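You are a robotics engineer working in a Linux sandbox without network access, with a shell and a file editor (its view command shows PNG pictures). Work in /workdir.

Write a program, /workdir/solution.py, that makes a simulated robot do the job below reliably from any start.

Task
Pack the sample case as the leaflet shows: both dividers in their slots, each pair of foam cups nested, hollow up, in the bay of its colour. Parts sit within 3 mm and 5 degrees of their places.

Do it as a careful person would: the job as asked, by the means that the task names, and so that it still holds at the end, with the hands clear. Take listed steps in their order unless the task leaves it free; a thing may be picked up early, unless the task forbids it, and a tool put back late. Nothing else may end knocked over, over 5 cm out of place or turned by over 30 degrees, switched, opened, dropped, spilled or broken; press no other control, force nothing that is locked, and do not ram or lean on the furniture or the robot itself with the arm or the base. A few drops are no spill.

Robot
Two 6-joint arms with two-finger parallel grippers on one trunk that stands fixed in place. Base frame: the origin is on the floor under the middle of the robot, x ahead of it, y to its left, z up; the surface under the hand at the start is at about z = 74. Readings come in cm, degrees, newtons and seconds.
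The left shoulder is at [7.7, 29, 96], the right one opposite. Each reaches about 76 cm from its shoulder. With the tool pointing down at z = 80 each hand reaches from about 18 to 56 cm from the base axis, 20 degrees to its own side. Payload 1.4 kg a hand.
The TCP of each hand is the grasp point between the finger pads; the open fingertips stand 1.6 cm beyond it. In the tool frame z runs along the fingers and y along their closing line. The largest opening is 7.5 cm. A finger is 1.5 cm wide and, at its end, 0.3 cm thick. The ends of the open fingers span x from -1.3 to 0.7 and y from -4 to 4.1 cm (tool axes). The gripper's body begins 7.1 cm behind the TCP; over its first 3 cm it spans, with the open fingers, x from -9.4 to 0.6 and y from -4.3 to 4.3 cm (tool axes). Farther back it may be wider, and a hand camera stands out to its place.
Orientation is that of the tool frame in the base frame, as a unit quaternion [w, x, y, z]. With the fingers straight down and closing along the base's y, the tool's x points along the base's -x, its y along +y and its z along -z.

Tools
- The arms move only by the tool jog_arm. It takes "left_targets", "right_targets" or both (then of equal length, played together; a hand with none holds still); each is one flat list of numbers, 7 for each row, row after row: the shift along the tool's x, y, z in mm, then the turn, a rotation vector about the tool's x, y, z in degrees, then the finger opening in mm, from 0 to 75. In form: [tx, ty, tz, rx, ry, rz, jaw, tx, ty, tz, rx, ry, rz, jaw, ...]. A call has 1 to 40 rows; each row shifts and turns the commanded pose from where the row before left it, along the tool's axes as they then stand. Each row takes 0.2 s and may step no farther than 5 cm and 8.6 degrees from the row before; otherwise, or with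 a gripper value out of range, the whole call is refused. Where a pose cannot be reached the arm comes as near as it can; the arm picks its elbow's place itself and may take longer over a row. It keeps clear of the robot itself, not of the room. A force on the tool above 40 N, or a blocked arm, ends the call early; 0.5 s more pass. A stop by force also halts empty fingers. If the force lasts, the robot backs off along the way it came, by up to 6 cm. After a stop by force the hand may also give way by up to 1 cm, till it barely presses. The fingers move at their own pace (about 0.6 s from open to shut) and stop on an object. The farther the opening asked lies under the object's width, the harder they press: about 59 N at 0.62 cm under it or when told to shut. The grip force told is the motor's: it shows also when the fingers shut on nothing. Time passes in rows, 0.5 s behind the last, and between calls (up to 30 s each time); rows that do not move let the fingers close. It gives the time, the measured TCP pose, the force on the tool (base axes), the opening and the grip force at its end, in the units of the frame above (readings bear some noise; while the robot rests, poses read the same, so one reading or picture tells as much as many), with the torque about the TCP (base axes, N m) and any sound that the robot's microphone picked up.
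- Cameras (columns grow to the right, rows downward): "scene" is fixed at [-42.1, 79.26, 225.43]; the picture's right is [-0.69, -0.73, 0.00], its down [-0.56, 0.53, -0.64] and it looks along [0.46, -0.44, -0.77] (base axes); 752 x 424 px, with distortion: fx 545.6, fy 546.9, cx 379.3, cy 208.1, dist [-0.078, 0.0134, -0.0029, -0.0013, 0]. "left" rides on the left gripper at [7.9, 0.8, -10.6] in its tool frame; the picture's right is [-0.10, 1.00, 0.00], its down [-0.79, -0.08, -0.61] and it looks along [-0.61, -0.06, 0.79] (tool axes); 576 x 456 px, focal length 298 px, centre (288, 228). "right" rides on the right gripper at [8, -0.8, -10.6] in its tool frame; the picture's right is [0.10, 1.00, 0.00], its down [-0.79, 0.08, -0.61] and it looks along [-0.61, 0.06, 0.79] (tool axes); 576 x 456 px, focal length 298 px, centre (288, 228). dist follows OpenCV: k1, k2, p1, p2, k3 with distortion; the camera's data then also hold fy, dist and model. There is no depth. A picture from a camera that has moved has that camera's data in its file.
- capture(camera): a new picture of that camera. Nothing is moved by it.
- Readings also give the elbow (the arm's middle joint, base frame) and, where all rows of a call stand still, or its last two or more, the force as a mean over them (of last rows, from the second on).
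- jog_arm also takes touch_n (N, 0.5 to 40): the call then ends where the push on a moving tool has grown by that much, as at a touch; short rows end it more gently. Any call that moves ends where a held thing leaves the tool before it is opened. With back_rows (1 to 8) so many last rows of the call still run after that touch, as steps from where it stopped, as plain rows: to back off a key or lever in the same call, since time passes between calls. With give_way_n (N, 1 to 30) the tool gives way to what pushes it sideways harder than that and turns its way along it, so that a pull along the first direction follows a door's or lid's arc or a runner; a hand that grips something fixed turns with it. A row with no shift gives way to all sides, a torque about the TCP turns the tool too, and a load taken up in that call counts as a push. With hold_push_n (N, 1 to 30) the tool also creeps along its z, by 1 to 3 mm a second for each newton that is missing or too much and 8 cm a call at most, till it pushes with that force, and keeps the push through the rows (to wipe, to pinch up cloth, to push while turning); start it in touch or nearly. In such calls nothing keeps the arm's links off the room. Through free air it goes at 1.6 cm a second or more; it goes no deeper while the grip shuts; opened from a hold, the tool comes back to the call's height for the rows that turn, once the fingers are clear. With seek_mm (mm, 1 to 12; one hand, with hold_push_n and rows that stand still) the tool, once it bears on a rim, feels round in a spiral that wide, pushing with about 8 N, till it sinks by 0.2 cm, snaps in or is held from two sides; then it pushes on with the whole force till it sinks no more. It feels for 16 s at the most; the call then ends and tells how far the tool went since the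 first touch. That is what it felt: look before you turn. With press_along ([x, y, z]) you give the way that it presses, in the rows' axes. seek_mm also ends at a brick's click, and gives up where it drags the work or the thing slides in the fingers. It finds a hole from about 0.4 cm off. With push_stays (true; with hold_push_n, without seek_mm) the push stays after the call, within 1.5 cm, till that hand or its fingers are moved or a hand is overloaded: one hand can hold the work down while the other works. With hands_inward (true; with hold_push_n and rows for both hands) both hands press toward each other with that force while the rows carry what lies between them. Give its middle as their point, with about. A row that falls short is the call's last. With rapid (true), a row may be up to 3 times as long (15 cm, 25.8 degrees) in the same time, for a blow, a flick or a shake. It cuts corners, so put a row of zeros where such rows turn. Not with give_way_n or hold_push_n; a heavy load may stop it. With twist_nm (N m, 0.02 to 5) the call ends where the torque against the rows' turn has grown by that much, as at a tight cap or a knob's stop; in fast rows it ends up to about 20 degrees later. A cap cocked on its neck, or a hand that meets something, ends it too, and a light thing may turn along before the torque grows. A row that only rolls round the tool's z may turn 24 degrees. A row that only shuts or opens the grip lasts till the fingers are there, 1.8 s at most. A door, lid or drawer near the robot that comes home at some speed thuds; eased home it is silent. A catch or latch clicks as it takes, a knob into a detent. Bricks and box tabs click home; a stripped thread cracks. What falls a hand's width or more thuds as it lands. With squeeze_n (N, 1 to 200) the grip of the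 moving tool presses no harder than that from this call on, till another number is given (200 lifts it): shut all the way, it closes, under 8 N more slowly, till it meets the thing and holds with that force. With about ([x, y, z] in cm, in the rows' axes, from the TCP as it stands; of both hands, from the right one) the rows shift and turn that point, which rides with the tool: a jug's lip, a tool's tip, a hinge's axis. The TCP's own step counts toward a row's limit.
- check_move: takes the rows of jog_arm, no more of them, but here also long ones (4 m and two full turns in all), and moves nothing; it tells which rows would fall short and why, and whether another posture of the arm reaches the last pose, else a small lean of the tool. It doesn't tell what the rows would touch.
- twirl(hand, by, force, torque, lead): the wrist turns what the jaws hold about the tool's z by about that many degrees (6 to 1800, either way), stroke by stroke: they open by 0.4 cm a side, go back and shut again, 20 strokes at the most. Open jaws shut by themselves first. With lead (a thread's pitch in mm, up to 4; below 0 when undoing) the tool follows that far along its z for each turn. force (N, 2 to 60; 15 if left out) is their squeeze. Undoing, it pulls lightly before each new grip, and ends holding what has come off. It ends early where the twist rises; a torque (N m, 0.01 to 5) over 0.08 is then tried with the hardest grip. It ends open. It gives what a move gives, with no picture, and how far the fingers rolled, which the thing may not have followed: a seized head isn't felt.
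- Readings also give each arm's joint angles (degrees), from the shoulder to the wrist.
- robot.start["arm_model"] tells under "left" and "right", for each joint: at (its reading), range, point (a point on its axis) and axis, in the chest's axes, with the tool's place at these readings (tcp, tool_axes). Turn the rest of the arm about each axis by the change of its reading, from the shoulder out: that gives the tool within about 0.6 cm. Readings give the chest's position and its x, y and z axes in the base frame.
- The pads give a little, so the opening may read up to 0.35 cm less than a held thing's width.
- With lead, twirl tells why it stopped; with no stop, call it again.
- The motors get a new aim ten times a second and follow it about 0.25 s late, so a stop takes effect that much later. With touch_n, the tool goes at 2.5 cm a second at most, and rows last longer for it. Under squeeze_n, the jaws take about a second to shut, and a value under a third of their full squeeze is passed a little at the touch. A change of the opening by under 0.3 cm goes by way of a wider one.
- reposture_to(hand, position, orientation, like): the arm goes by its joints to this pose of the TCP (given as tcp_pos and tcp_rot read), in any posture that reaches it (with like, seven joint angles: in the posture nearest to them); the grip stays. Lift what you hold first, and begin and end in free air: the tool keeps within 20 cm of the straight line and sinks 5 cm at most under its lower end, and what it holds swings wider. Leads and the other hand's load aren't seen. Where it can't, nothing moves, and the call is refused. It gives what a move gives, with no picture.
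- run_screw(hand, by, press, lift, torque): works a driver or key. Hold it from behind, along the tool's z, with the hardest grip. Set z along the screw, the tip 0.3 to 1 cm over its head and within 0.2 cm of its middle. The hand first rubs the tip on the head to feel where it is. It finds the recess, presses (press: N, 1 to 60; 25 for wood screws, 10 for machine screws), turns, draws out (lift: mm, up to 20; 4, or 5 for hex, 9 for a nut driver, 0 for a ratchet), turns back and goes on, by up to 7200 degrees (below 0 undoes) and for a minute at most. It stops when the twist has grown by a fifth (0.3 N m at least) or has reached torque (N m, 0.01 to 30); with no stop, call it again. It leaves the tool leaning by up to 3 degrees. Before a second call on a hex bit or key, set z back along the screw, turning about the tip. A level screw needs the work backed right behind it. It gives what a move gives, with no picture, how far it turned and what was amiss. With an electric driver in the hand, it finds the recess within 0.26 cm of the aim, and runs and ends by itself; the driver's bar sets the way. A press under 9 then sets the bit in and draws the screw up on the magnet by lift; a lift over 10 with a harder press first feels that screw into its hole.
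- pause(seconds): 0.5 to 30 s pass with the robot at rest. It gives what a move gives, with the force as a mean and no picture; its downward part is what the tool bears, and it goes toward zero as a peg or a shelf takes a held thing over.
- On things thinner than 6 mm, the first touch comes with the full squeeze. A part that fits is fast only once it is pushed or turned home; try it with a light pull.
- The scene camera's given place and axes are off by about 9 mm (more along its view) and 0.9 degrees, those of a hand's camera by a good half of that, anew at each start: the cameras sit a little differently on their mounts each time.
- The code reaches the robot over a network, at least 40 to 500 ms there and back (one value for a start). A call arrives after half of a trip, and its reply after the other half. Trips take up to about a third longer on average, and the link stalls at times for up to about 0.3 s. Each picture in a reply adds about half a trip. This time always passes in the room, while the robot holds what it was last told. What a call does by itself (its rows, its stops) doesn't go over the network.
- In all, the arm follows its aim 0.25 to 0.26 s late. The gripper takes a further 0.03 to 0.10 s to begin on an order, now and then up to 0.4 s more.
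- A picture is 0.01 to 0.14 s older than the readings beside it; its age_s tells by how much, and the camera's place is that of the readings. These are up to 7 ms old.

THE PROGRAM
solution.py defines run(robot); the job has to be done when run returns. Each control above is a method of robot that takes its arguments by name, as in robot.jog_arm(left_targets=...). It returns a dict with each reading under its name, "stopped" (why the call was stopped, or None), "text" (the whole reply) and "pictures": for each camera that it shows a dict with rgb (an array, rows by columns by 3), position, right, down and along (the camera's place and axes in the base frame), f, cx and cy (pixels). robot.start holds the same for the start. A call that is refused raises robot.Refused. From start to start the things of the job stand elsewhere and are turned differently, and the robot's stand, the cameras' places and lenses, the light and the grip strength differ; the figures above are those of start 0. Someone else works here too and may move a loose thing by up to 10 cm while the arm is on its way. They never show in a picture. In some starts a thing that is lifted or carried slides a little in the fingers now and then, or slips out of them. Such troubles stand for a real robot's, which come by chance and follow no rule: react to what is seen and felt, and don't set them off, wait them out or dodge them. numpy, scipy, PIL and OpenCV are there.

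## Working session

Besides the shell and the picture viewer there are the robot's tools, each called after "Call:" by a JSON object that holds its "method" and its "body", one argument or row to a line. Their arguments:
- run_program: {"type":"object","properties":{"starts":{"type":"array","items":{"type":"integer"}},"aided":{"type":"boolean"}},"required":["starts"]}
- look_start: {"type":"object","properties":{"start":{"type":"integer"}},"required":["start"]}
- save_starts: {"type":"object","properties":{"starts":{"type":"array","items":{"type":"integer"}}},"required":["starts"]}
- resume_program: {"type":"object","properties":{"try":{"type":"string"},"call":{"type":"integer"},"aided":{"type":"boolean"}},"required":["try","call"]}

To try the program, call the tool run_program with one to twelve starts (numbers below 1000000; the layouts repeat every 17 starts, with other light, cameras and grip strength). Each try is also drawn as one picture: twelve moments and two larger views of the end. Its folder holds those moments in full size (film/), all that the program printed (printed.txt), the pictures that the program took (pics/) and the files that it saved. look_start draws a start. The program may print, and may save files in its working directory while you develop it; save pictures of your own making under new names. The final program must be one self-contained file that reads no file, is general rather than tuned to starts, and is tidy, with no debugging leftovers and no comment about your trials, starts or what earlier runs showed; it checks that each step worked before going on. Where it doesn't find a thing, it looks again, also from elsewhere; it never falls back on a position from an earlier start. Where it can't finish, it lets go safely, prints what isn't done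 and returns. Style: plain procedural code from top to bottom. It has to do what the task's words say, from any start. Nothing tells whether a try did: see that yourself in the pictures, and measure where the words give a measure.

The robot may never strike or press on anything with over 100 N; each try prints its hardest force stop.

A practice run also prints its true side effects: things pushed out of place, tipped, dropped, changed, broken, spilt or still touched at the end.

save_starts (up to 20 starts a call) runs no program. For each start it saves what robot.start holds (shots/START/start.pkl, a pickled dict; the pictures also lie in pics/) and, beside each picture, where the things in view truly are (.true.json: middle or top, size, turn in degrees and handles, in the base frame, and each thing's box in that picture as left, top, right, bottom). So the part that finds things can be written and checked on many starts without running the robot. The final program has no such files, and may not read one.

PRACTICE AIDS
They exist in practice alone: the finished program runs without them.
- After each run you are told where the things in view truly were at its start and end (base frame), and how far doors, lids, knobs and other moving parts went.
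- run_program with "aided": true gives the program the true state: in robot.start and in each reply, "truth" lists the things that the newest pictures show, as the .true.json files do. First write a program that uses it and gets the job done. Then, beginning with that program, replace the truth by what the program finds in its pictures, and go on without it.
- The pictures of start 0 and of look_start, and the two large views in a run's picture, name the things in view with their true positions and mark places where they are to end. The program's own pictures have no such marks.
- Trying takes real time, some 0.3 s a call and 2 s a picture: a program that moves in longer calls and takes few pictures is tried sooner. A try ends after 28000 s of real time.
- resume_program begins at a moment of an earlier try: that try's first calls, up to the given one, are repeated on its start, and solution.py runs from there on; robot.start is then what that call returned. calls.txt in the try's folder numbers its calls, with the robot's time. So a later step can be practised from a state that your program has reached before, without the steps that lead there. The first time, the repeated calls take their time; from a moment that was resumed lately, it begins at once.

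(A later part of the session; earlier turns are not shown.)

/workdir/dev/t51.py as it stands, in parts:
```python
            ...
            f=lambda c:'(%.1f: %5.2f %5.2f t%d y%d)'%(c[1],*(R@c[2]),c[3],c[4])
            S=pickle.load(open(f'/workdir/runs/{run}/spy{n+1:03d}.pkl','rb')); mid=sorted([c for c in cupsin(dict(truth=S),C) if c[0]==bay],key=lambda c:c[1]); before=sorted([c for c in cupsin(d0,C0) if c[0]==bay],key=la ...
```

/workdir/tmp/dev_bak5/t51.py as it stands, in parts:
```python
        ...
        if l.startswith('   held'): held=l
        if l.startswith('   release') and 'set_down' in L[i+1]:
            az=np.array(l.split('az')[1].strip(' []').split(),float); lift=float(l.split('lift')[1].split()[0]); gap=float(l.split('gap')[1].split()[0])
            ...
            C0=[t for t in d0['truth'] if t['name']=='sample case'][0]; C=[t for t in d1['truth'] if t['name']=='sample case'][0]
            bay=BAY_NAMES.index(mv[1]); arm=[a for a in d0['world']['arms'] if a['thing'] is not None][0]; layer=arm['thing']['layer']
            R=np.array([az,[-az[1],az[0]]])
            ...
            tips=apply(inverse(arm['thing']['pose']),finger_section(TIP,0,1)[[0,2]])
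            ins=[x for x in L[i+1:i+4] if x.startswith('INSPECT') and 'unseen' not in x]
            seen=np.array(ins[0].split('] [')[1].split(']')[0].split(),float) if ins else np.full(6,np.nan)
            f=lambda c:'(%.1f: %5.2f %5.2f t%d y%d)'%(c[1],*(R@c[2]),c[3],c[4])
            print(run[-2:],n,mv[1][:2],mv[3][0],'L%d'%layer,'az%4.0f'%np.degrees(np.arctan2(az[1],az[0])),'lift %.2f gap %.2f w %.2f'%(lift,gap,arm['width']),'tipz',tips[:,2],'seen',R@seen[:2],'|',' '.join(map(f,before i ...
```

```bash
cd /workdir/dev; sed -i "s/layer=arm\['thing'\]\['layer'\]/layer=int(bool(twin(d0['world'],arm['thing'])['packed']))/; s/if l.startswith('   release') and 'set_down' in L\[i+1\]:/if l.startswith('   release') and 'release<' in L[i+1]:/; s/ins=\[x for x in L\[i+1:i+4\]/ins=[x for x in L[i+1:i+5]/" t51.py; sed -i "s/print(run\[-2:\],n,mv\[1\]\[:2\],mv\[3\]\[0\],'L%d'%layer,/S=pickle.load(open(f'\/workdir\/runs\/{run}\/spy{n+1:03d}.pkl','rb')); mid=sorted([c for c in cupsin(dict(truth=S),C) if c[0]==bay],key=lambda c:c[1]); before=sorted([c for c in cupsin(d0,C0) if c[0]==bay],key=lambda c:c[1]); print(run[-2:],n,mv[1][:2],mv[3][0],'L%d'%layer,'R' if 'reseat' in L[i+1] else ' ',/; s/' '.join(map(f,before if layer else \[\])),'->'/' '.join(map(f,before)),'=>',' '.join(map(f,mid)),'->'/; s/'tipz',tips\[:,2\],//; s/,'case',np.round(np.array(C\['centre'\]\[:2\])-C0\['centre'\]\[:2\],1))/)/" t51.py; python3 t51.py 019_start18 019_start8 019_start13 019_start12 019_start23 | cut -c1-260
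```

```text
18 70 bl l L0   az 139 lift 0.18 gap 0.22 w 0.17 seen [ 0.06 -0.04] | (77.1:  0.06 -0.09 t2 y-1) => (77.0:  0.06 -0.09 t0 y0) -> (77.0:  0.06 -0.09 t0 y0)
18 78 pi r L0   az-142 lift 0.18 gap 0.25 w 0.17 seen [-0.09 -0.  ] | (77.2: -0.20 -0.08 t2 y0) => (77.0: -0.14 -0.00 t0 y0) -> (77.0: -0.06 -0.07 t0 y0)
18 86 be r L0   az -49 lift 0.18 gap 0.35 w 0.20 seen [-0.03 -0.04] | (77.2: -0.16 -0.01 t2 y0) => (77.0: -0.08 -0.08 t0 y0) -> (77.0: -0.08 -0.08 t0 y0)
18 97 wh l L0   az  46 lift 0.18 gap 0.32 w 0.17 seen [ 0.01 -0.  ] | (77.3:  0.06  0.07 t2 y0) => (77.0:  0.06  0.07 t0 y0) -> (77.0:  0.06  0.07 t0 y0)
18 218 bl r L1   az-135 lift 0.15 gap 0.34 w 0.15 seen [0.06 0.09] | (77.1: -0.23  0.07 t3 y0) (77.8:  0.06 -0.07 t2 y0) => (77.0: -0.30  0.14 t0 y0) (77.7: -0.08  0.07 t3 y0) -> (77.0: -0.30  0.14 t0 y0) (77.7: -0.08  0.07 t3 y0)
18 229 bl l L1 R az-140 lift 0.18 gap 0.93 w 0.26 seen [0.13 0.01] | (77.1: -0.23  0.05 t2 y0) (77.9: -0.01 -0.00 t4 y0) => (77.0: -0.23  0.05 t0 y0) (77.7: -0.01 -0.00 t3 y0) -> (77.0: -0.23  0.05 t0 y0) (77.7: -0.01 -0.00 t3 y0)
18 241 pi l L1   az 139 lift 0.36 gap 0.77 w 0.20 seen [-0.1  -0.16] | (77.0:  0.05 -0.07 t0 y0) (78.1: -0.10 -0.20 t0 y0) => (77.0:  0.05 -0.07 t0 y0) (77.6: -0.03 -0.14 t1 y0) -> (77.0:  0.05 -0.07 t0 y0) (77.6: -0.03 -0.14 t1 y0)
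18 251 be l L1   az  51 lift 0.32 gap 0.48 w 0.20 seen [0.03 0.01] | (77.0:  0.00  0.01 t0 y0) (78.0:  0.00  0.01 t0 y0) => (77.0:  0.00  0.01 t0 y0) (77.6:  0.00  0.01 t1 y0) -> (77.0:  0.00  0.01 t0 y0) (77.6:  0.00  0.01 t1 y0)
18 259 wh r L1   az -51 lift 0.33 gap 0.64 w 0.18 seen [ 0.02 -0.  ] | (77.0: -0.08  0.05 t0 y0) (78.1:  0.00 -0.01 t0 y0) => (77.0: -0.08  0.05 t0 y0) (77.6:  0.00 -0.01 t1 y0) -> (77.0: -0.08  0.05 t0 y0) (77.6:  0.00 -0.01 t1 y0)
t8 71 bl r L0   az-142 lift 0.18 gap 0.30 w 0.23 seen [ 0.   -0.08] | (77.2:  0.00 -0.14 t2 y0) => (77.0:  0.06 -0.06 t0 y0) -> (77.0:  0.06 -0.06 t0 y0)
t8 82 pi r L0   az 136 lift 0.18 gap 0.22 w 0.18 seen [-0.01 -0.08] | (77.2: -0.09 -0.07 t2 y0) => (77.0: -0.02 -0.14 t0 y0) -> (77.0: -0.02 -0.14 t0 y0)
t8 92 be r L0   az -51 lift 0.18 gap 0.39 w 0.22 seen [-0.03 -0.1 ] | (77.2: -0.01 -0.00 t2 y0) => (77.0: -0.08 -0.08 t0 y0) -> (77.0: -0.08 -0.08 t0 y-1)
t8 100 wh r L0   az -47 lift 0.18 gap 0.35 w 0.18 seen [0.04 0.03] | (77.2: -0.07  0.05 t1 y0) => (77.0: -0.00  0.13 t0 y0) -> (77.0: -0.00  0.13 t0 y-1)
t8 108 bl l L1   az 142 lift 0.35 gap 0.54 w 0.21 seen [0.04 0.09] | (77.0:  0.08  0.05 t0 y0) (78.0:  0.08  0.05 t0 y0) => (77.0:  0.08  0.05 t0 y0) (77.6:  0.15  0.11 t2 y0) -> (77.0:  0.08  0.05 t0 y0) (77.6:  0.15  0.11 t2 y0)
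t8 117 pi r L1   az-143 lift 0.39 gap 0.45 w 0.25 seen [nan nan] | (77.0: -0.14 -0.01 t0 y0) (78.0: -0.00  0.01 t0 y0) => (77.0: -0.14 -0.01 t0 y0) (77.9: -0.48 -0.63 t12 y1) -> (77.0: -0.14 -0.01 t0 y0) (77.9: -0.48 -0.63 t12 y1)
t8 144 pi l L0 R az 131 lift 0.18 gap 0.42 w 0.19 seen [ 0.04 -0.  ] | (77.3: -0.01 -0.00 t2 y0) => (77.0: -0.01 -0.00 t0 y0) -> (77.0: -0.01 -0.00 t0 y0)
t8 156 pi l L1   az 139 lift 0.28 gap 0.38 w 0.16 seen [ 0.03 -0.03] | (77.1: -0.09 -0.06 t3 y0) (77.7:  0.13 -0.01 t1 y0) => (77.0: -0.23 -0.05 t0 y0) (77.7: -0.01  0.00 t2 y0) -> (77.0: -0.23 -0.05 t0 y0) (77.7: -0.01  0.00 t2 y0)
t8 167 be l L1   az  50 lift 0.33 gap 0.53 w 0.20 seen [-0.09  0.06] | (77.0: -0.06  0.09 t0 y-1) (78.0: -0.14  0.03 t0 y0) => (77.0: -0.06  0.09 t0 y-2) (77.6: -0.14  0.03 t0 y-2) -> (77.0: -0.06  0.09 t0 y-2) (77.6: -0.14  0.03 t0 y-2)
t8 177 wh l L1   az 139 lift 0.41 gap 0.69 w 0.21 seen [ 0.   -0.04] | (77.0: -0.01 -0.13 t0 y-1) (78.2: -0.07 -0.05 t0 y0) => (77.0: -0.01 -0.13 t0 y-1) (77.6: -0.07 -0.05 t0 y0) -> (77.0: -0.01 -0.13 t0 y-1) (77.6: -0.07 -0.05 t0 y0)
13 70 bl l L0   az-141 lift 0.18 gap 0.26 w 0.18 seen [ 0.11 -0.02] | (77.3:  0.06 -0.06 t2 y0) => (77.0:  0.13  0.01 t1 y0) -> (77.0:  0.14 -0.13 t0 y-1)
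13 111 pi l L0   az 133 lift 0.18 gap 0.20 w 0.19 seen [-0.01 -0.05] | (77.2:  0.06 -0.07 t2 y0) => (77.1: -0.01 -0.14 t1 y0) -> (77.0: -0.01 -0.14 t0 y0)
13 124 be r L0   az -47 lift 0.18 gap 0.44 w 0.19 seen [-0.01  0.17] | (77.5: -0.02  0.14 t1 y0) => (77.0:  0.05  0.22 t0 y0) -> (77.0:  0.05  0.22 t0 y0)
13 137 wh l L0   az  52 lift 0.18 gap 0.32 w 0.17 seen [-0.01  0.09] | (77.1: -0.08  0.08 t2 y0) => (77.0: -0.01  0.00 t0 y0) -> (77.0: -0.01  0.00 t0 y0)
13 147 bl l L1   az 143 lift 0.24 gap 0.41 w 0.20 seen [-0.01  0.08] | (77.0:  0.02  0.13 t0 y-1) (78.0:  0.02  0.13 t0 y0) => (77.0:  0.02  0.13 t0 y-1) (77.6:  0.02  0.13 t1 y0) -> (77.0:  0.02  0.13 t0 y-1) (77.6:  0.02  0.13 t1 y0)
12 68 bl l L0   az-140 lift 0.18 gap 0.39 w 0.18 seen [0.03 0.08] | (77.2: -0.01 -0.00 t2 y0) => (77.0:  0.05  0.08 t0 y0) -> (77.0:  0.05  0.08 t0 y0)
12 78 pi r L0   az-137 lift 0.18 gap 0.01 w 0.24 seen [-0.39  0.01] | (77.3: -0.00  0.01 t2 y0) => (77.0: -0.42 -0.00 t0 y0) -> (77.0: -0.42 -0.00 t0 y0)
12 87 pi r L0 R az-140 lift 0.18 gap 0.41 w 0.19 seen [-0.08 -0.02] | (77.2: -0.21 -0.07 t2 y0) => (77.0: -0.13 -0.14 t0 y0) -> (77.0: -0.13 -0.14 t0 y0)
12 96 be r L0   az -47 lift 0.18 gap 0.44 w 0.21 seen [0.04 0.06] | (77.3: -0.09  0.07 t2 y0) => (77.0: -0.02  0.14 t0 y0) -> (77.0: -0.02  0.14 t0 y0)
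12 104 wh r L0   az 136 lift 0.18 gap 0.16 w 0.18 seen [ 0.09 -0.01] | (77.2:  0.14  0.01 t2 y0) => (77.0:  0.21 -0.06 t1 y0) -> (77.0:  0.21  0.08 t0 y1)
12 115 bl l L1   az 142 lift 0.15 gap 0.47 w 0.18 seen [0.01 0.01] | (77.1: -0.14  0.00 t1 y0) (77.8: -0.00 -0.01 t0 y0) => (77.0: -0.06  0.07 t0 y0) (77.6: -0.00 -0.01 t2 y0) -> (77.0: -0.06  0.07 t0 y0) (77.6: -0.00 -0.01 t2 y0)
12 125 pi l L1   az-152 lift 0.35 gap 0.28 w 0.27 seen [-0.12 -0.06] | (77.0: -0.19 -0.12 t0 y0) (78.0: -0.19 -0.12 t0 y0) => (77.0: -0.19 -0.12 t0 y0) (77.6: -0.19 -0.12 t1 y0) -> (77.0: -0.19 -0.12 t0 y0) (77.6: -0.19 -0.12 t1 y0)
12 136 pi r L1 R az-139 lift 0.18 gap 0.48 w 0.45 seen [0.02 0.13] | (77.1: -0.22  0.07 t2 y0) (77.7: -0.14  0.00 t2 y0) => (77.0: -0.08  0.08 t0 y0) (77.6: -0.08  0.08 t0 y0) -> (77.0: -0.08  0.08 t0 y0) (77.6: -0.08  0.08 t0 y0)
12 145 be l L1   az-141 lift 0.31 gap 0.53 w 0.20 seen [0.   0.02] | (77.0: -0.14 -0.03 t0 y0) (77.9: -0.08  0.05 t1 y0) => (77.0: -0.14 -0.03 t0 y0) (77.6: -0.08  0.05 t1 y0) -> (77.0: -0.14 -0.03 t0 y0) (77.6: -0.08  0.05 t1 y0)
12 157 wh l L1   az 139 lift 0.27 gap 0.82 w 0.16 seen [-0.14  0.08] | (77.0:  0.22  0.07 t0 y1) (78.1: -0.07  0.09 t1 y0) => (77.0:  0.22  0.07 t0 y2) (77.7:  0.00  0.01 t3 y1) -> (77.0:  0.22  0.07 t0 y2) (77.7:  0.00  0.01 t3 y1)
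23 62 bl r L0   az-137 lift 0.18 gap 0.21 w 0.19 seen [-0.01  0.05] | (77.2: -0.09  0.07 t2 y0) => (77.0: -0.01 -0.00 t0 y0) -> (77.0: -0.01 -0.00 t0 y0)
23 71 pi r L0   az 139 lift 0.18 gap 0.22 w 0.19 seen [ 0.03 -0.04] | (77.1: -0.01  0.00 t2 y0) => (77.0:  0.05 -0.07 t0 y0) -> (77.0:  0.05 -0.07 t0 y0)
23 83 be r L0   az -50 lift 0.18 gap 0.46 w 0.20 seen [-0.06  0.09] | (77.3: -0.09  0.06 t2 y0) => (77.0: -0.09  0.06 t0 y0) -> (77.0: -0.09  0.06 t0 y0)
23 93 wh r L0   az -46 lift 0.18 gap 0.28 w 0.21 seen [0.07 0.04] | (77.3:  0.00 -0.01 t2 y0) => (77.0:  0.07  0.06 t1 y0) -> (77.0:  0.07  0.06 t0 y-1)
23 103 bl l L1   az-144 lift 0.32 gap 0.42 w 0.19 seen [ 0.02 -0.01] | (77.0: -0.09  0.06 t0 y0) (77.9: -0.01 -0.00 t0 y0) => (77.0: -0.01 -0.00 t0 y0) (77.6: -0.01 -0.00 t1 y-1) -> (77.0: -0.01 -0.00 t0 y0) (77.6: -0.01 -0.00 t1 y-1)
23 111 pi l L1   az 130 lift 0.35 gap 0.60 w 0.19 seen [-0.01 -0.09] | (77.0:  0.06 -0.07 t0 y0) (78.0: -0.00 -0.14 t0 y0) => (77.0:  0.06 -0.07 t0 y0) (77.6:  0.06 -0.07 t1 y0) -> (77.0:  0.06 -0.07 t0 y0) (77.6:  0.06 -0.07 t1 y0)
23 120 be l L1   az  50 lift 0.33 gap 0.50 w 0.23 seen [0.09 0.08] | (77.0:  0.08  0.08 t0 y0) (78.1:  0.08  0.08 t0 y0) => (77.0:  0.08  0.08 t0 y0) (77.6:  0.08  0.08 t0 y0) -> (77.0:  0.08  0.08 t0 y0) (77.6:  0.08  0.08 t0 y0)
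23 130 wh l L1   az 126 lift 0.15 gap 0.50 w 0.18 seen [-0.07 -0.03] | (77.0: -0.06 -0.07 t0 y0) (77.9: -0.06 -0.07 t0 y0) => (77.0: -0.06 -0.07 t0 y0) (77.6: -0.06 -0.07 t1 y0) -> (77.0: -0.06 -0.07 t0 y0) (77.6: -0.06 -0.07 t1 y0)
```

```bash
cd /workdir/dev; wc -l p*.py; cat p1_math.py p2_move.py
```

```text
  219 p1_math.py
   73 p2_move.py
   86 p3_shapes.py
  234 p4_see.py
  168 p5_plan.py
  106 p6_calib.py
  179 p7_find.py
  178 p8_grip.py
  211 p9_track.py
  239 pa_handle.py
  155 pb_main.py
 1848 total
"""Pack the sample case: two crossed dividers, then a nested pair of foam cups in each bay.

Lengths are in cm and angles in degrees. Poses are 4 x 4 matrices in the robot's base frame, with z counted from the
board. Most pose functions take whole arrays of poses.
"""
import itertools

import cv2
import numpy as np
from scipy.optimize import least_squares
from scipy.spatial.transform import Rotation

HANDS = ('left', 'right')
UP = np.array([0.0, 0.0, 1.0])
BOARD_HEIGHT = 74.8


class Trouble(Exception):
    """A step could not be done as planned."""


# ---------------------------------------------------------------- poses

def length(v):
    return np.linalg.norm(v, axis=-1)


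def unit(v):
    return np.asarray(v, float) / (length(v)[..., None] + 1e-12)


def wrap(angle, half=180.0):
    return (angle + half) % (2 * half) - half


def stack(*columns):
    return np.stack(np.broadcast_arrays(*columns), axis=-1).astype(float)


def grid(*values):
    """Every combination of the values, as one array for each."""
    return [a.ravel() for a in np.meshgrid(*values, indexing='ij')]


def turn(x=0.0, y=0.0, z=0.0):
    """Pose that turns by the rotation vector (x, y, z)."""
    v = np.radians(stack(x, y, z))
    return pose(Rotation.from_rotvec(v.reshape(-1, 3)).as_matrix().reshape(v.shape + (3,)))


def shift(x=0.0, y=0.0, z=0.0):
    return pose(np.eye(3), stack(x, y, z))


def pose(R, p=(0, 0, 0)):
    R, p = np.asarray(R, float), np.asarray(p, float)
    T = np.zeros(np.broadcast_shapes(R.shape[:-2], p.shape[:-1]) + (4, 4))
    T[..., :3, :3], T[..., :3, 3], T[..., 3, 3] = R, p, 1
    return T


def inverse(T):
    return np.linalg.inv(T)


def apply(T, points):
    origin = T[:3, 3] if T.ndim == 2 else T[..., None, :3, 3]
    return np.asarray(points, float) @ T[..., :3, :3].swapaxes(-1, -2) + origin


def nudged(T, step):
    """T shifted by step[:3] and turned about its own origin by step[3:], in the outer frame's axes."""
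    step = np.asarray(step, float)
    R = turn(*np.moveaxis(step[..., 3:], -1, 0))[..., :3, :3]
    return pose(R @ T[..., :3, :3], T[..., :3, 3] + step[..., :3])


def offset(T, origin):
    """The step for which nudged(origin, step) is T."""
    R = T[..., :3, :3] @ origin[..., :3, :3].swapaxes(-1, -2)
    angles = np.degrees(Rotation.from_matrix(R.reshape(-1, 3, 3)).as_rotvec()).reshape(R.shape[:-1])
    return np.concatenate([T[..., :3, 3] - origin[..., :3, 3], angles], axis=-1)


def apart(A, B):
    """Distance and angle between two poses."""
    step = offset(A, B)
    return length(step[..., :3]), length(step[..., 3:])


def square(R):
    u, _, vt = np.linalg.svd(np.asarray(R, float))
    return u @ vt


def heading(T):
    return np.degrees(np.arctan2(T[..., 1, 0] - T[..., 0, 1], T[..., 0, 0] + T[..., 1, 1]))


def tilt_of(T):
    return np.degrees(np.arccos(np.clip(T[..., 2, 2], -1, 1)))


def levelled(T, z=0.0):
    return shift(T[0, 3], T[1, 3], z) @ turn(z=heading(T))


def tool_at(x, y, z, yaw=0.0, pitch=0.0):
    """Fingers down, with the camera looking toward the heading yaw; pitch swings the fingers that way."""
    return shift(x, y, z) @ turn(z=yaw) @ turn(y=180 - np.asarray(pitch))


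# ---------------------------------------------------------------- the arms

# What an arm's readings miss: joint zeros (6), place and tilt of its base (5), sag of the wrist (2) and the camera's
# seat (6), with the spreads to expect before anything is seen.
FLAW_USUAL = np.array([0, 0.6, 0, 0, 0, 0, 0, 0, 0.1, 0, -0.7, 0.4, 0.75, 0, 0, 0, 0, 0, 0])
FLAW_SPREAD = np.array([1.5, 1, 1, 3.5, 2.5, 2.5, 1.5, 1.5, 1.5, 0.7, 0.7, 0.2, 0.2, 0.5, 0.5, 0.5, 0.6, 0.6, 0.6])


def read_pose(reply, hand):
    w, x, y, z = reply[hand + '_tcp_rot']
    return pose(Rotation.from_quat([x, y, z, w]).as_matrix(), reply[hand + '_tcp_pos'] - BOARD_HEIGHT * UP)


def camera_pose(picture):
    axes = square(np.array([picture['right'], picture['down'], picture['along']]).T)
    return pose(axes, picture['position'] - BOARD_HEIGHT * UP)


def make_arm(robot, hand):
    """Link lengths and joint limits from the arm model, and the arm's state."""
    start = robot.start
    model = start['arm_model'][hand]
    joints = [0, 1, 3, 4, 5, 6]
    chest = start['chest position'] - BOARD_HEIGHT * UP
    point = np.array(model['point'], float)[joints] + chest
    axis = np.array(model['axis'], float)[joints]
    tool = pose(square(np.array(model['tool_axes']).T), model['tcp'] + chest)
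    wrist = point[4] + axis[4] * ((point[5] - point[4]) @ axis[4])
    side = unit(axis[1])
    arm = dict(robot=robot, hand=hand, side=1 if hand == 'left' else -1,
               base=np.r_[point[0, :2], point[1, 2]], reach=(point[1] - point[0]) @ np.cross(side, UP),
               links=length([point[2] - point[1], point[3] - point[2], wrist - point[3]]),
               wrist=apply(inverse(tool), wrist), flaws=FLAW_USUAL.copy(), read=read_pose(start, hand),
               jaw=75.0, width=start[hand + '_gripper_width'], thing=None, tips=None)
    sign = np.sign([axis[0, 2], 1, 1, 1, axis[4] @ np.cross(wrist - point[3], side), -axis[5] @ tool[:3, 2]])
    zero = np.array(model['at'])[joints] - sign * posture(arm, tool)
    arm['limits'] = np.sort((np.array(model['range'])[joints] - zero[:, None]) * sign[:, None], axis=1)
    arm['limits'][1:3, 0] = np.maximum(arm['limits'][1:3, 0], [-42, 15])
    arm['seat'] = inverse(arm['read']) @ camera_pose(start['pictures'][hand])
    return arm


def posture(arm, T):
    """Joint angles (base, shoulder, elbow, wrist pitch, wrist yaw, roll) for a tool pose as it is read."""
    R = T[..., :3, :3]
    wrist = T[..., :3, 3] + R @ arm['wrist'] - arm['base']
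    upper, fore, last = arm['links']
    swing = np.arctan2(wrist[..., 1], wrist[..., 0])
    local = np.cos(swing)[..., None] * R[..., 0, :] + np.sin(swing)[..., None] * R[..., 1, :]
    across = np.cos(swing)[..., None] * R[..., 1, :] - np.sin(swing)[..., None] * R[..., 0, :]
    pitch = np.arctan2(local[..., 2], R[..., 2, 2]) % (2 * np.pi)
    back = np.cos(pitch)[..., None] * local - np.sin(pitch)[..., None] * R[..., 2, :]
    r = length(wrist[..., :2]) - arm['reach'] - last * np.sin(pitch)
    h = wrist[..., 2] - last * np.cos(pitch)
    elbow = np.arccos(np.clip((r * r + h * h - upper ** 2 - fore ** 2) / (2 * upper * fore), -1, 1))
    shoulder = np.arctan2(r, h) - np.arctan2(fore * np.sin(elbow), upper + fore * np.cos(elbow))
    return wrap(np.degrees(stack(swing, shoulder, elbow, pitch - shoulder - elbow,
                                 np.arcsin(np.clip(across[..., 2], -1, 1)), np.arctan2(back[..., 1], back[..., 0]))))


def skeleton(arm, q):
    """At joint angles q: the tool pose, the places of elbow, forearm's end and wrist, and the two wrist axes."""
    q = np.radians(q)
    out = stack(np.cos(q[..., 0]), np.sin(q[..., 0]), 0)
    side = stack(-out[..., 1], out[..., 0], 0)
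    angles = np.cumsum(q[..., 1:4], axis=-1)[..., None]
    links = np.sin(angles) * out[..., None, :] + np.cos(angles) * UP
    places = (arm['base'] + arm['reach'] * out)[..., None, :] + np.cumsum(links * arm['links'][:, None], axis=-2)
    last, yaw, roll = links[..., 2, :], q[..., 4:5], q[..., 5:6]
    back = np.cross(side, last)
    y = np.cos(yaw) * side - np.sin(yaw) * last
    R = np.stack([np.cos(roll) * back - np.sin(roll) * y, np.sin(roll) * back + np.cos(roll) * y,
                  np.cos(yaw) * last + np.sin(yaw) * side], axis=-1)
    return pose(R, places[..., 2, :] - R @ arm['wrist']), places, np.stack([side, -back], axis=-2)


def joint_room(arm, read):
    """Degrees left to the nearest joint limit; below zero where the pose cannot be reached."""
    q = posture(arm, read)
    return np.minimum(q - arm['limits'][:, 0], arm['limits'][:, 1] - q).min(-1)


def mounting(arm):
    return nudged(pose(np.eye(3), arm['base']), np.r_[arm['flaws'][6:11], 0]) @ pose(np.eye(3), -arm['base'])


def true_tool(arm, read=None):
    """Where the tool really is when it is read at the given pose (by default: now)."""
    read = arm['read'] if read is None else read
    q = posture(arm, read)
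    _, places, axes = skeleton(arm, q)
    lever = apply(read, [[-3.5, 0, -11]]) - places[..., 1:, :]
    q[..., 3:5] += 0.1 * arm['flaws'][11:13] * np.cross(lever, axes)[..., 2]
    return mounting(arm) @ skeleton(arm, q + arm['flaws'][:6])[0]


def camera_seat(arm):
    """The camera's true pose in the tool frame."""
    return nudged(np.eye(4), arm['flaws'][13:]) @ arm['seat']


def reading_for(arm, T):
    """The pose that is read when the tool really is at T."""
    wanted = posture(arm, inverse(mounting(arm)) @ T)
    q = wanted - arm['flaws'][:6]
    q = q + wanted - posture(arm, inverse(mounting(arm)) @ true_tool(arm, skeleton(arm, q)[0]))
    return np.where((wanted[..., 2] > 10)[..., None, None], skeleton(arm, q)[0], shift(z=500))


# ---------------------------------------------------------------- moving

def rows_for(arm, poses):
    """The rows that lead from each pose to the next."""
    rows = offset(inverse(poses[:-1]) @ poses[1:], np.eye(4)) * [10, 10, 10, 1, 1, 1]
    return np.c_[rows, np.full(len(rows), arm['jaw'])]


def jog(arm, path=(), jaw=None, rest=0, **options):
    """Play poses (as they are to be read) as rows, counted from the present reading. Tells why it stopped, if so."""
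    hand = arm['hand']
    if jaw is not None:
        arm['jaw'] = float(jaw)
    poses = np.array([arm['read'], *path])
    if len(path) and joint_room(arm, poses[1:]).min() < min(0.0, joint_room(arm, poses[0]) - 0.5):
        raise Trouble('a pose is out of reach')
    rows = rows_for(arm, np.concatenate([poses, poses[[-1] * rest]]))
    for k in range(0, len(rows), 40):
        reply = arm['robot'].jog_arm(**{hand + '_targets': rows[k:k + 40].ravel().tolist()}, **options)
        arm.update(read=read_pose(reply, hand), width=reply[hand + '_gripper_width'])
        if reply['stopped']:
            return reply['stopped']
    return None


def robot_agrees(arm, path):
    """Whether the robot would follow the poses all the way; it shuns its own body."""
    poses = np.array([arm['read'], *path[::-(1 + len(path) // 41)][::-1]])
    try:
        reply = arm['robot'].check_move(**{arm['hand'] + '_targets': rows_for(arm, poses).ravel().tolist()})
    except arm['robot'].Refused:
        return False
    if 'fall short' in reply['text']: log('   CHECK', reply['text'][:150], posture(arm, poses[-1]))
    return 'fall short' not in reply['text']


def straight(A, B, step=1.5):
    """Poses along the straight way from A to B, B included."""
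    distance, angle = apart(A, B)
    count = int(np.ceil(max(distance / step, angle / min(3 * step, 6), 1)))
    return nudged(A, np.arange(1, count + 1)[:, None] / count * offset(B, A))


def sweep(arm, postures, step=3.0):
    """Poses that lead evenly through the given joint angles, gently at both ends."""
    fine = np.vstack([np.linspace(a, b, 20) for a, b in zip(postures, postures[1:])])
    poses = skeleton(arm, fine)[0]
    distance, angle = apart(poses[1:], poses[:-1])
    gone = np.r_[0, np.cumsum(np.maximum(distance / step, angle / (2.2 * step)) + 1e-6)]
    speed = np.ones(int(np.ceil(gone[-1])) + 1)
    speed[[0, -1]] = 0.5
    marks = np.cumsum(speed) / speed.sum() * gone[-1]
    return skeleton(arm, stack(*[np.interp(marks, gone, joint) for joint in fine.T]))[0]


def slide(arm, T, step=1.5, **options):
    """Move the true tool straight to T."""
    return jog(arm, reading_for(arm, straight(true_tool(arm), T, step)), **options)


def settle(arm, T, within=0.06, lever=8.0, tries=5):
    """Work against the joints' friction until the true tool rests at T; errors of angle count at the given lever."""
    for gain in np.linspace(0.9, 0.6, tries):
        miss = offset(reading_for(arm, T), arm['read'])
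        if max(length(miss[:3]), np.radians(length(miss[3:])) * lever) < within:
            return
        jog(arm, straight(arm['read'], nudged(arm['read'], gain * miss), 1.0), rest=1)


def set_jaw(arm, opening, **options):
    jog(arm, jaw=opening, rest=3, **options)
```

```bash
cd /workdir/dev; cat p3_shapes.py p4_see.py
```

```text
# ---------------------------------------------------------------- shapes
# The case's frame lies under its middle, x pointing away from the robot. A cup's lies under its foot, x along the
# stripe. A divider's lies at its middle, x along it and z upward as it is packed.

CASE_OUT, CASE_IN, CASE_TOP, FLOOR = 11.78, 11.42, 5.0, 0.42
BAY, CARD, DISC, DISC_SHIFT = 5.79, 4.51, 3.07, 1.09
BAYS = BAY * stack(*grid([1, -1], [1, -1]), 0)
BAY_NAMES = ('black', 'pink', 'beige', 'white')
WALLS = [(turn(z=90 * k) @ shift(11.6, 0, 2.5), np.array([0.2, CASE_OUT, 2.5])) for k in range(4)]
RIBS = [(turn(z=90 * k) @ shift(11, 0, 2.4), np.array([0.4, 0.6, 2.4])) for k in range(4)]
PLATE = np.array([11.25, 0.15, 2.2])
CUP_OUTSIDE = np.array([[1.06, -0.05], [2.78, 0.66], [3.98, 1.68], [4.82, 2.91], [5.01, 3.69]])
CUP_INSIDE = np.array([[0.0, 0.6], [1.43, 0.65], [2.7, 1.17], [3.9, 2.12], [4.87, 3.47]])
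CUP_RADIUS, CUP_TOP = CUP_OUTSIDE[-1]
CUP_BALL, STRIPE, NESTED = 5.42, 0.5, 0.64
# Sections of a finger: z, its two edges in x, and its inner and outer face beyond the jaws' opening.
FINGER = np.array([[1.58, -0.47, 0.62, 0.0, 0.27], [-1.09, -2.95, 0.62, 0.09, 0.75], [-3.5, -5.8, 0.62, 0.2, 1.77],
                   [-4.7, -9.7, 0.62, 0.25, 2.25], [-6.0, -9.9, 0.62, 0.3, 2.4]])
TIP, WIDE = FINGER[0, 0], 7.5


def ring(radius, z, count):
    a = np.arange(count) * 2 * np.pi / count
    return stack(radius * np.cos(a), radius * np.sin(a), z)


def corners(half):
    return stack(*grid([-1, 1], [-1, 1], [-1, 1])) * half


def edge(a, b, side, step=0.5):
    """Samples of a straight edge as rows of point, direction, and the way to its marked (bright or inner) side."""
    a, b = np.asarray(a, float), np.asarray(b, float)
    n = max(1, int(length(b - a) / step))
    t = (np.arange(n)[:, None] + 0.5) / n
    return np.c_[a + t * (b - a), np.tile(unit(b - a), (n, 1)), np.tile(side, (n, 1))]


def moved_edges(T, edges):
    R = T[:3, :3]
    return np.c_[apply(T, edges[:, :3]), edges[:, 3:6] @ R.T, edges[:, 6:9] @ R.T]


def fourfold(edges):
    return np.vstack([moved_edges(turn(z=90 * k), edges) for k in range(4)])


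def circle(radius, z, count, side):
    """Samples of a level circle like those of edge(), marked outward (1) or inward (-1)."""
    out = ring(1, 0, count)
    return np.c_[radius * out + z * UP, np.cross(UP, out), side * out]


def floor_edges():
    """The borders of the four cards in the case and of the colour discs on them."""
    card = fourfold(edge([CARD, -4.2, 0], [CARD, 4.2, 0], [-1, 0, 0]))
    disc = moved_edges(shift(DISC_SHIFT), circle(DISC, 0, 32, 1))
    return np.vstack([moved_edges(shift(x, y, FLOOR + 0.04), np.vstack([card, disc])) for x, y, _ in BAYS])


def finger_section(z, width, side):
    """The four corners of a finger's cross-section at tool height z."""
    x0, x1, inner, outer = [np.interp(-z, -FINGER[:, 0], FINGER[:, k]) for k in range(1, 5)]
    return np.array([[x, side * (width / 2 + y), z] for x in (x0, x1) for y in (inner, outer)])


def finger_edges():
    """The outline of the wide open fingers as their own camera sees it."""
    edges = []
    for side in (-1, 1):
        tip, kink, root = [finger_section(z, WIDE, side) for z in FINGER[:3, 0]]
        edges += [edge(root[3], kink[3], [0, -side, 0], 0.35), edge(kink[3], tip[3], [0, -side, 0], 0.2),
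                  edge(tip[3], (tip[2] + tip[3]) / 2, -UP, 0.02), edge(tip[2], tip[0], [0, side, 0], 0.25),
                  edge(tip[0], kink[0], [0, side, 0], 0.3)]
    return np.vstack(edges)


FLOOR_EDGES, FINGER_EDGES = floor_edges(), finger_edges()
OUTER_RIM = fourfold(edge([CASE_OUT, -11.3, CASE_TOP], [CASE_OUT, 11.3, CASE_TOP], [-1, 0, 0]))
INNER_RIM = fourfold(edge([CASE_IN, -11, CASE_TOP], [CASE_IN, 11, CASE_TOP], [1, 0, 0]))
CUP_RIM = circle(CUP_RADIUS, CUP_TOP, 80, -1)
CUP_HULL = np.vstack([ring(r, z, int(7 * r) * 2) for r, z in CUP_OUTSIDE])
SKIN = {'cup': np.vstack([ring(r, z, int(5 * r)) for r, z in CUP_OUTSIDE[[0, 2, 4]]]),
        'divider': stack(*grid(np.linspace(-1, 1, 24), [0], [-1, 0, 1])) * PLATE}


# ---------------------------------------------------------------- pictures

GREY = np.ones(3) / 3
# How many pixels away edges are sought in the successive rounds of a fit.
NARROW, BROAD = (8, 6, 4, 3, 2, 2), (22, 14, 9, 6, 4, 3, 2, 2)
COLOUR_AXES = np.array([GREY, [1.0, -1.0, 0.0], [0.4, 0.4, -0.8]])


def project(view, points):
    c = apply(inverse(view['pose']), points)
    return c[..., :2] / np.maximum(c[..., 2:], 0.5) * view['f'] + view['centre']


def sample(image, uv):
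    flat = np.asarray(uv, np.float32).reshape(-1, uv.shape[-2], 2)
    values = cv2.remap(image, flat[..., 0], flat[..., 1], cv2.INTER_LINEAR, borderMode=cv2.BORDER_REPLICATE)
    return values.reshape(uv.shape[:-1] + image.shape[2:])


def make_view(world, arm, picture):
    """A hand camera's picture with its true pose and the mask of the pixels that the hands leave free."""
    read = camera_pose(picture) @ inverse(arm['seat'])
    view = dict(image=cv2.GaussianBlur(picture['rgb'].astype(np.float32), (0, 0), 0.7), f=picture['f'], read=read,
                centre=np.array([picture['cx'], picture['cy']]) - 0.5, pose=true_tool(arm, read) @ camera_seat(arm),
                discs=arm.get('discs'))
    mask = np.zeros(picture['rgb'].shape[:2], np.uint8)
    mask[[0, -1]] = mask[:, [0, -1]] = 1
    for each in world['arms']:
        T = true_tool(each, read if each is arm else None)
        pieces = [np.vstack([finger_section(z, each['width'], side) for z in pair])
                  for side in (-1, 1) for pair in zip(FINGER[:-1, 0], FINGER[1:, 0])]
        pieces.append(corners([5.3, 4.6, 2.3]) + [-4.6, 0, -8])
        for piece in pieces:
            points = apply(T, piece)
            if each is arm or apply(inverse(view['pose']), points)[:, 2].min() > 2:
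                cv2.fillConvexPoly(mask, cv2.convexHull(np.round(project(view, points)).astype(np.int32)), 1)
    view['free'] = (1 - cv2.dilate(mask, np.ones((7, 7), np.uint8))).astype(np.float32)
    return view


def look(world, arm):
    return make_view(world, arm, arm['robot'].capture(camera=arm['hand'])['pictures'][arm['hand']])


def is_held(thing):
    return 'hand' in (thing['carrier'] or ())


def place_of(thing, case=None):
    """Where a thing is taken to be now; it may ride with a hand or with the case, for which a pose can be given."""
    carrier = thing['carrier']
    if carrier is None:
        return thing['pose']
    return (true_tool(carrier) if is_held(thing) else carrier['pose'] if case is None else case) @ thing['pose']


def put(thing, T, carrier=None):
    thing.update(carrier=carrier, pose=np.eye(4))
    thing['pose'] = inverse(place_of(thing)) @ T


def solids(world, without=(), case=None):
    """The known things as boxes (pose, half size) and cups (pose)."""
    case = world['case']['pose'] if case is None else case
    boxes = [] if case is None else [(case @ T, half) for T, half in WALLS + RIBS]
    things = [t for t in world['things'] if t['pose'] is not None and not any(t is other for other in without)]
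    boxes += [(place_of(t, case), PLATE) for t in things if t['kind'] == 'divider']
    return boxes, [place_of(t, case) for t in things if t['kind'] == 'cup']


def in_sight(view, points, boxes=(), cups=()):
    """Which points are in the picture, and not behind a hand, a box or a cup."""
    eye = view['pose'][:3, 3]
    seen = ((points - eye) @ view['pose'][:3, 2] > 2) & (sample(view['free'], project(view, points)) > 0.9)
    for T, half in boxes:
        a = apply(inverse(T), points)
        t = (np.array([-1, 1])[:, None, None] * (half - 0.03) - a) / (apply(inverse(T), eye) - a + 1e-9)
        near, far = t.min(0).max(1), t.max(0).min(1)
        seen &= (near > far) | (far < 0) | (near > 1)
    for T in cups:
        a = apply(inverse(T), points)
        d = apply(inverse(T), eye) - a + 1e-9
        for radius, z in CUP_OUTSIDE[1:]:
            t = (z - a[:, 2]) / d[:, 2]
            seen &= (t < 0) | (t > 1) | (length(a[:, :2] + t[:, None] * d[:, :2]) > radius + 0.15)
    return seen


def visible(view, edges, boxes=(), cups=()):
    return edges[in_sight(view, edges[:, :3], boxes, cups)] if len(edges) else edges


def tone(rgb):
    """Brightness (logarithmic) and two tints, scaled so that shading counts little."""
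    c = rgb @ COLOUR_AXES.T
    return np.concatenate([0.5 * np.log(c[..., :1] + 20), 1.5 * c[..., 1:] / (c[..., :1] + 30)], axis=-1)


def match_edges(view, edges, reach, key=None, inside=None):
    """The picture's edge next to each sample: a rise of the colour mix `key` toward the marked side, or else any
    change of colour, the more readily where the marked side has the tone `inside`."""
    uv = project(view, edges[:, :3])
    along = unit(project(view, edges[:, :3] + 0.01 * edges[:, 3:6]) - uv)
    normal = np.c_[-along[:, 1], along[:, 0]]
    normal[((project(view, edges[:, :3] + 0.01 * edges[:, 6:9]) - uv) * normal).sum(1) < 0] *= -1
    s = np.arange(-reach - 2, reach + 2.01, 0.5)
    line = uv[:, None] + s[:, None] * normal[:, None]
    profile = sum(sample(view['image'], line + k * along[:, None]) for k in (-1.2, 0, 1.2)) / 3
    slope = (profile[:, 2:] - profile[:, :-2]) / (profile.mean((1, 2))[:, None, None] + 20)
    slope = length(slope @ COLOUR_AXES.T) if key is None else slope @ key
    before, here, after = slope[:, 2:-4], slope[:, 3:-3], slope[:, 4:-2]
    s = s[4:-4]
    score = np.sqrt(np.clip(here, 0, 0.1)) * ((here >= after) & (here > before) & (here > 0.015))
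    score = score * np.exp(-(s / reach) ** 2)
    if inside is not None:
        score = score / (1 + (length(tone(profile[:, 8:]) - inside) / 0.2) ** 2)
    i, k = np.arange(len(uv)), score.argmax(1)
    a, b, c = before[i, k], here[i, k], after[i, k]
    return s[k] + 0.25 * (a - c) / np.minimum(a - 2 * b + c, -1e-6), normal, score[i, k] > 0


def loose(distance, angle):
    """Weight that lets a pose stray by about these cm and degrees (numbers or triples)."""
    return np.diag(1 / np.r_[np.broadcast_to(distance, 3), np.broadcast_to(angle, 3)])


def hinged(T, frame, distance, angle):
    """Like loose, for a thing at T, but counted at the origin of `frame` and along its axes."""
    lever = np.radians(np.cross(np.eye(3), frame[:3, 3] - T[:3, 3])).T
    axes = frame[:3, :3].T
    return loose(distance, angle) @ np.block([[axes, axes @ lever], [np.zeros((3, 3)), axes]])


def fit_edges(T, views, outline, reaches, weight):
    """Refine the pose T so that outline(T, view, reach), a list of (edges, key, inside), lies on the pictures' edges.
    `weight` ties it to where it began. Gives the pose, the information in it, the count and the share of the samples
    that were met, and that share for the direction in which it is least."""
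    expected, tie = T, weight.T @ weight
    for reach in reaches:
        rows = [np.zeros((0, 9))]
        for view in views:
            for edges, key, inside in outline(T, view, reach):
                if len(edges):
                    miss, normal, found = match_edges(view, edges, reach, key, inside)
                    c = apply(inverse(view['pose']), edges[:, :3])
                    pull = np.c_[normal, -(normal * c[:, :2]).sum(1) / c[:, 2]] * view['f'] / c[:, 2:]
                    pull = pull @ view['pose'][:3, :3].T
                    rows.append(np.c_[pull, np.radians(np.cross(edges[:, :3] - T[:3, 3], pull)),
                                      np.where(found, miss, 1e3), edges[:, 3:5]])
        slopes, misses, directions = np.split(np.vstack(rows), [6, 7], axis=1)
        misses, step = misses[:, 0], np.zeros(6)
        for scale in np.array([0.5, 0.35, 0.25, 0.2, 0.2]) * max(reach, 2.5):
            trust = (misses < 1e3) / (1 + ((misses - slopes @ step) / scale) ** 2) / max(1, reach / 3) ** 2
            information = slopes.T @ (slopes * trust[:, None])
            step = np.linalg.solve(information + tie, slopes.T @ (trust * misses) + tie @ offset(expected, T))
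        T = nudged(T, step)
    met = np.abs(misses - slopes @ step) < np.maximum(0.6, 0.03 * length(slopes[:, :3]))
    ratio = np.linalg.solve(directions.T @ directions + 8 * np.eye(2), directions[met].T @ directions[met] + 5 * np.eye(2))
    return dict(pose=T, information=information, count=met.sum(), share=met.sum() / max(len(met), 1),
                least=np.linalg.eigvals(ratio).real.min())


def search(view, layers, yaws, count, span=48, cell=0.4):
    """The likeliest level poses (z = 0) of a shape, given as layers of edges that each lie at one height."""
    slopes = [cv2.Sobel(tone(view['image']).astype(np.float32), -1, *order) / 8 for order in ((1, 0), (0, 1))]
    ahead = view['pose'][:3, 3] + 25 * view['pose'][:3, :3] @ [0, -0.4, 1]
    steps = np.arange(-span, span, cell)
    x, y = np.meshgrid(ahead[0] + steps, ahead[1] + steps)
    scores = np.zeros((len(yaws),) + x.shape, np.float32)
    for edges in layers:
        points = stack(x, y, edges[0, 2])
        uv = project(view, points)
        du, dv = [sample(slope, uv) for slope in slopes]
        gx, gy = [du * d[..., :1] + dv * d[..., 1:] for d in np.gradient(uv, axis=(1, 0))]
        power = (du ** 2 + dv ** 2).sum(-1)
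        field = ((gx + 1j * gy) ** 2).sum(-1) / ((gx ** 2 + gy ** 2).sum(-1) + 1e-12) * power / (power + 0.012 ** 2)
        field *= sample(view['free'], uv) * ((points - view['pose'][:3, 3]) @ view['pose'][:3, 2] > 5)
        for score, yaw in zip(scores, yaws):
            turned = moved_edges(turn(z=yaw), edges)
            middle = int(np.abs(turned[:, :2]).max() / cell) + 3
            kernel = np.zeros((2 * middle + 1,) * 2, complex)
            column, row = np.round(turned[:, :2].T / cell).astype(int) + middle
            np.add.at(kernel, (row, column), -(turned[:, 3] + 1j * turned[:, 4]) ** 2)
            for part in (np.real, np.imag):
                score += cv2.filter2D(part(field).astype(np.float32), -1, cv2.GaussianBlur(part(kernel), (0, 0), 0.8))
    best, which, found = scores.max(0), scores.argmax(0), []
    for _ in range(count):
        k = np.unravel_index(best.argmax(), best.shape)
        found.append((float(best[k]), shift(x[k], y[k]) @ turn(z=yaws[which[k]])))
        best[np.hypot(x - x[k], y - y[k]) < 2] = -np.inf
    return found


# ---------------------------------------------------------------- the case

def fit_case(world, view, T, reaches, weight):
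    """Fit the case by its cards, its rim and the tops of the dividers that are packed."""
    def outline(T, view, reach):
        hiding = solids(world, case=T)
        parts = [(visible(view, moved_edges(T, edges), *hiding), key, None) for edges, key in
                 ((FLOOR_EDGES, GREY), (INNER_RIM, GREY), (OUTER_RIM, GREY if reach > 2 else None))]
        for thing in world['things'][:2]:
            if thing['packed']:
                edges = divider_edges(place_of(thing, T), view)
                edges = edges[edges[:, 2] > T[2, 3] + FLOOR + 2 * PLATE[2] - 0.15]
                parts.append((visible(view, edges, *hiding), DIVIDERS[thing['name']]['key'] if reach > 2 else None, None))
        return parts
    return fit_edges(T, [view], outline, reaches, weight)


def disc_tones(view, T):
    """The tone of the colour disc in each bay of the empty case, or NaN where it does not show."""
    tones = np.full((len(BAYS), 3), np.nan)
    for k, bay in enumerate(BAYS):
        points = apply(T, ring(2, FLOOR, 16) + bay + [DISC_SHIFT, 0, 0])
        points = points[in_sight(view, points, [(T @ wall, half) for wall, half in WALLS])]
        if len(points) > 8:
            tones[k] = np.median(tone(sample(view['image'], project(view, points))), axis=0)
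    return tones


def search_case(world, view, aim_error):
    """The best fit of the case anywhere in the picture; the camera's aim may be off by aim_error degrees."""
    guesses = []
    for x, y in set(itertools.product((-aim_error, 0, aim_error), repeat=2)):
        aimed = nudged(view['pose'], [0, 0, 0, x, y, 0])
        for score, T in search(dict(view, pose=aimed), [FLOOR_EDGES, np.vstack([OUTER_RIM, INNER_RIM])], np.arange(-36, 37, 4), 3):
            guesses.append((score, view['pose'] @ inverse(aimed) @ T))
    guesses.sort(key=lambda guess: -guess[0])
    weight = loose([2, 2, 0.3 + aim_error], [0.5 + aim_error, 0.5 + aim_error, 4])
    fits = [fit_case(world, view, T, (10, 7, 5, 3, 2, 2), weight) for _, T in guesses[:5]]
    return max(fits, key=lambda fit: fit['count'] * fit['share'])
```

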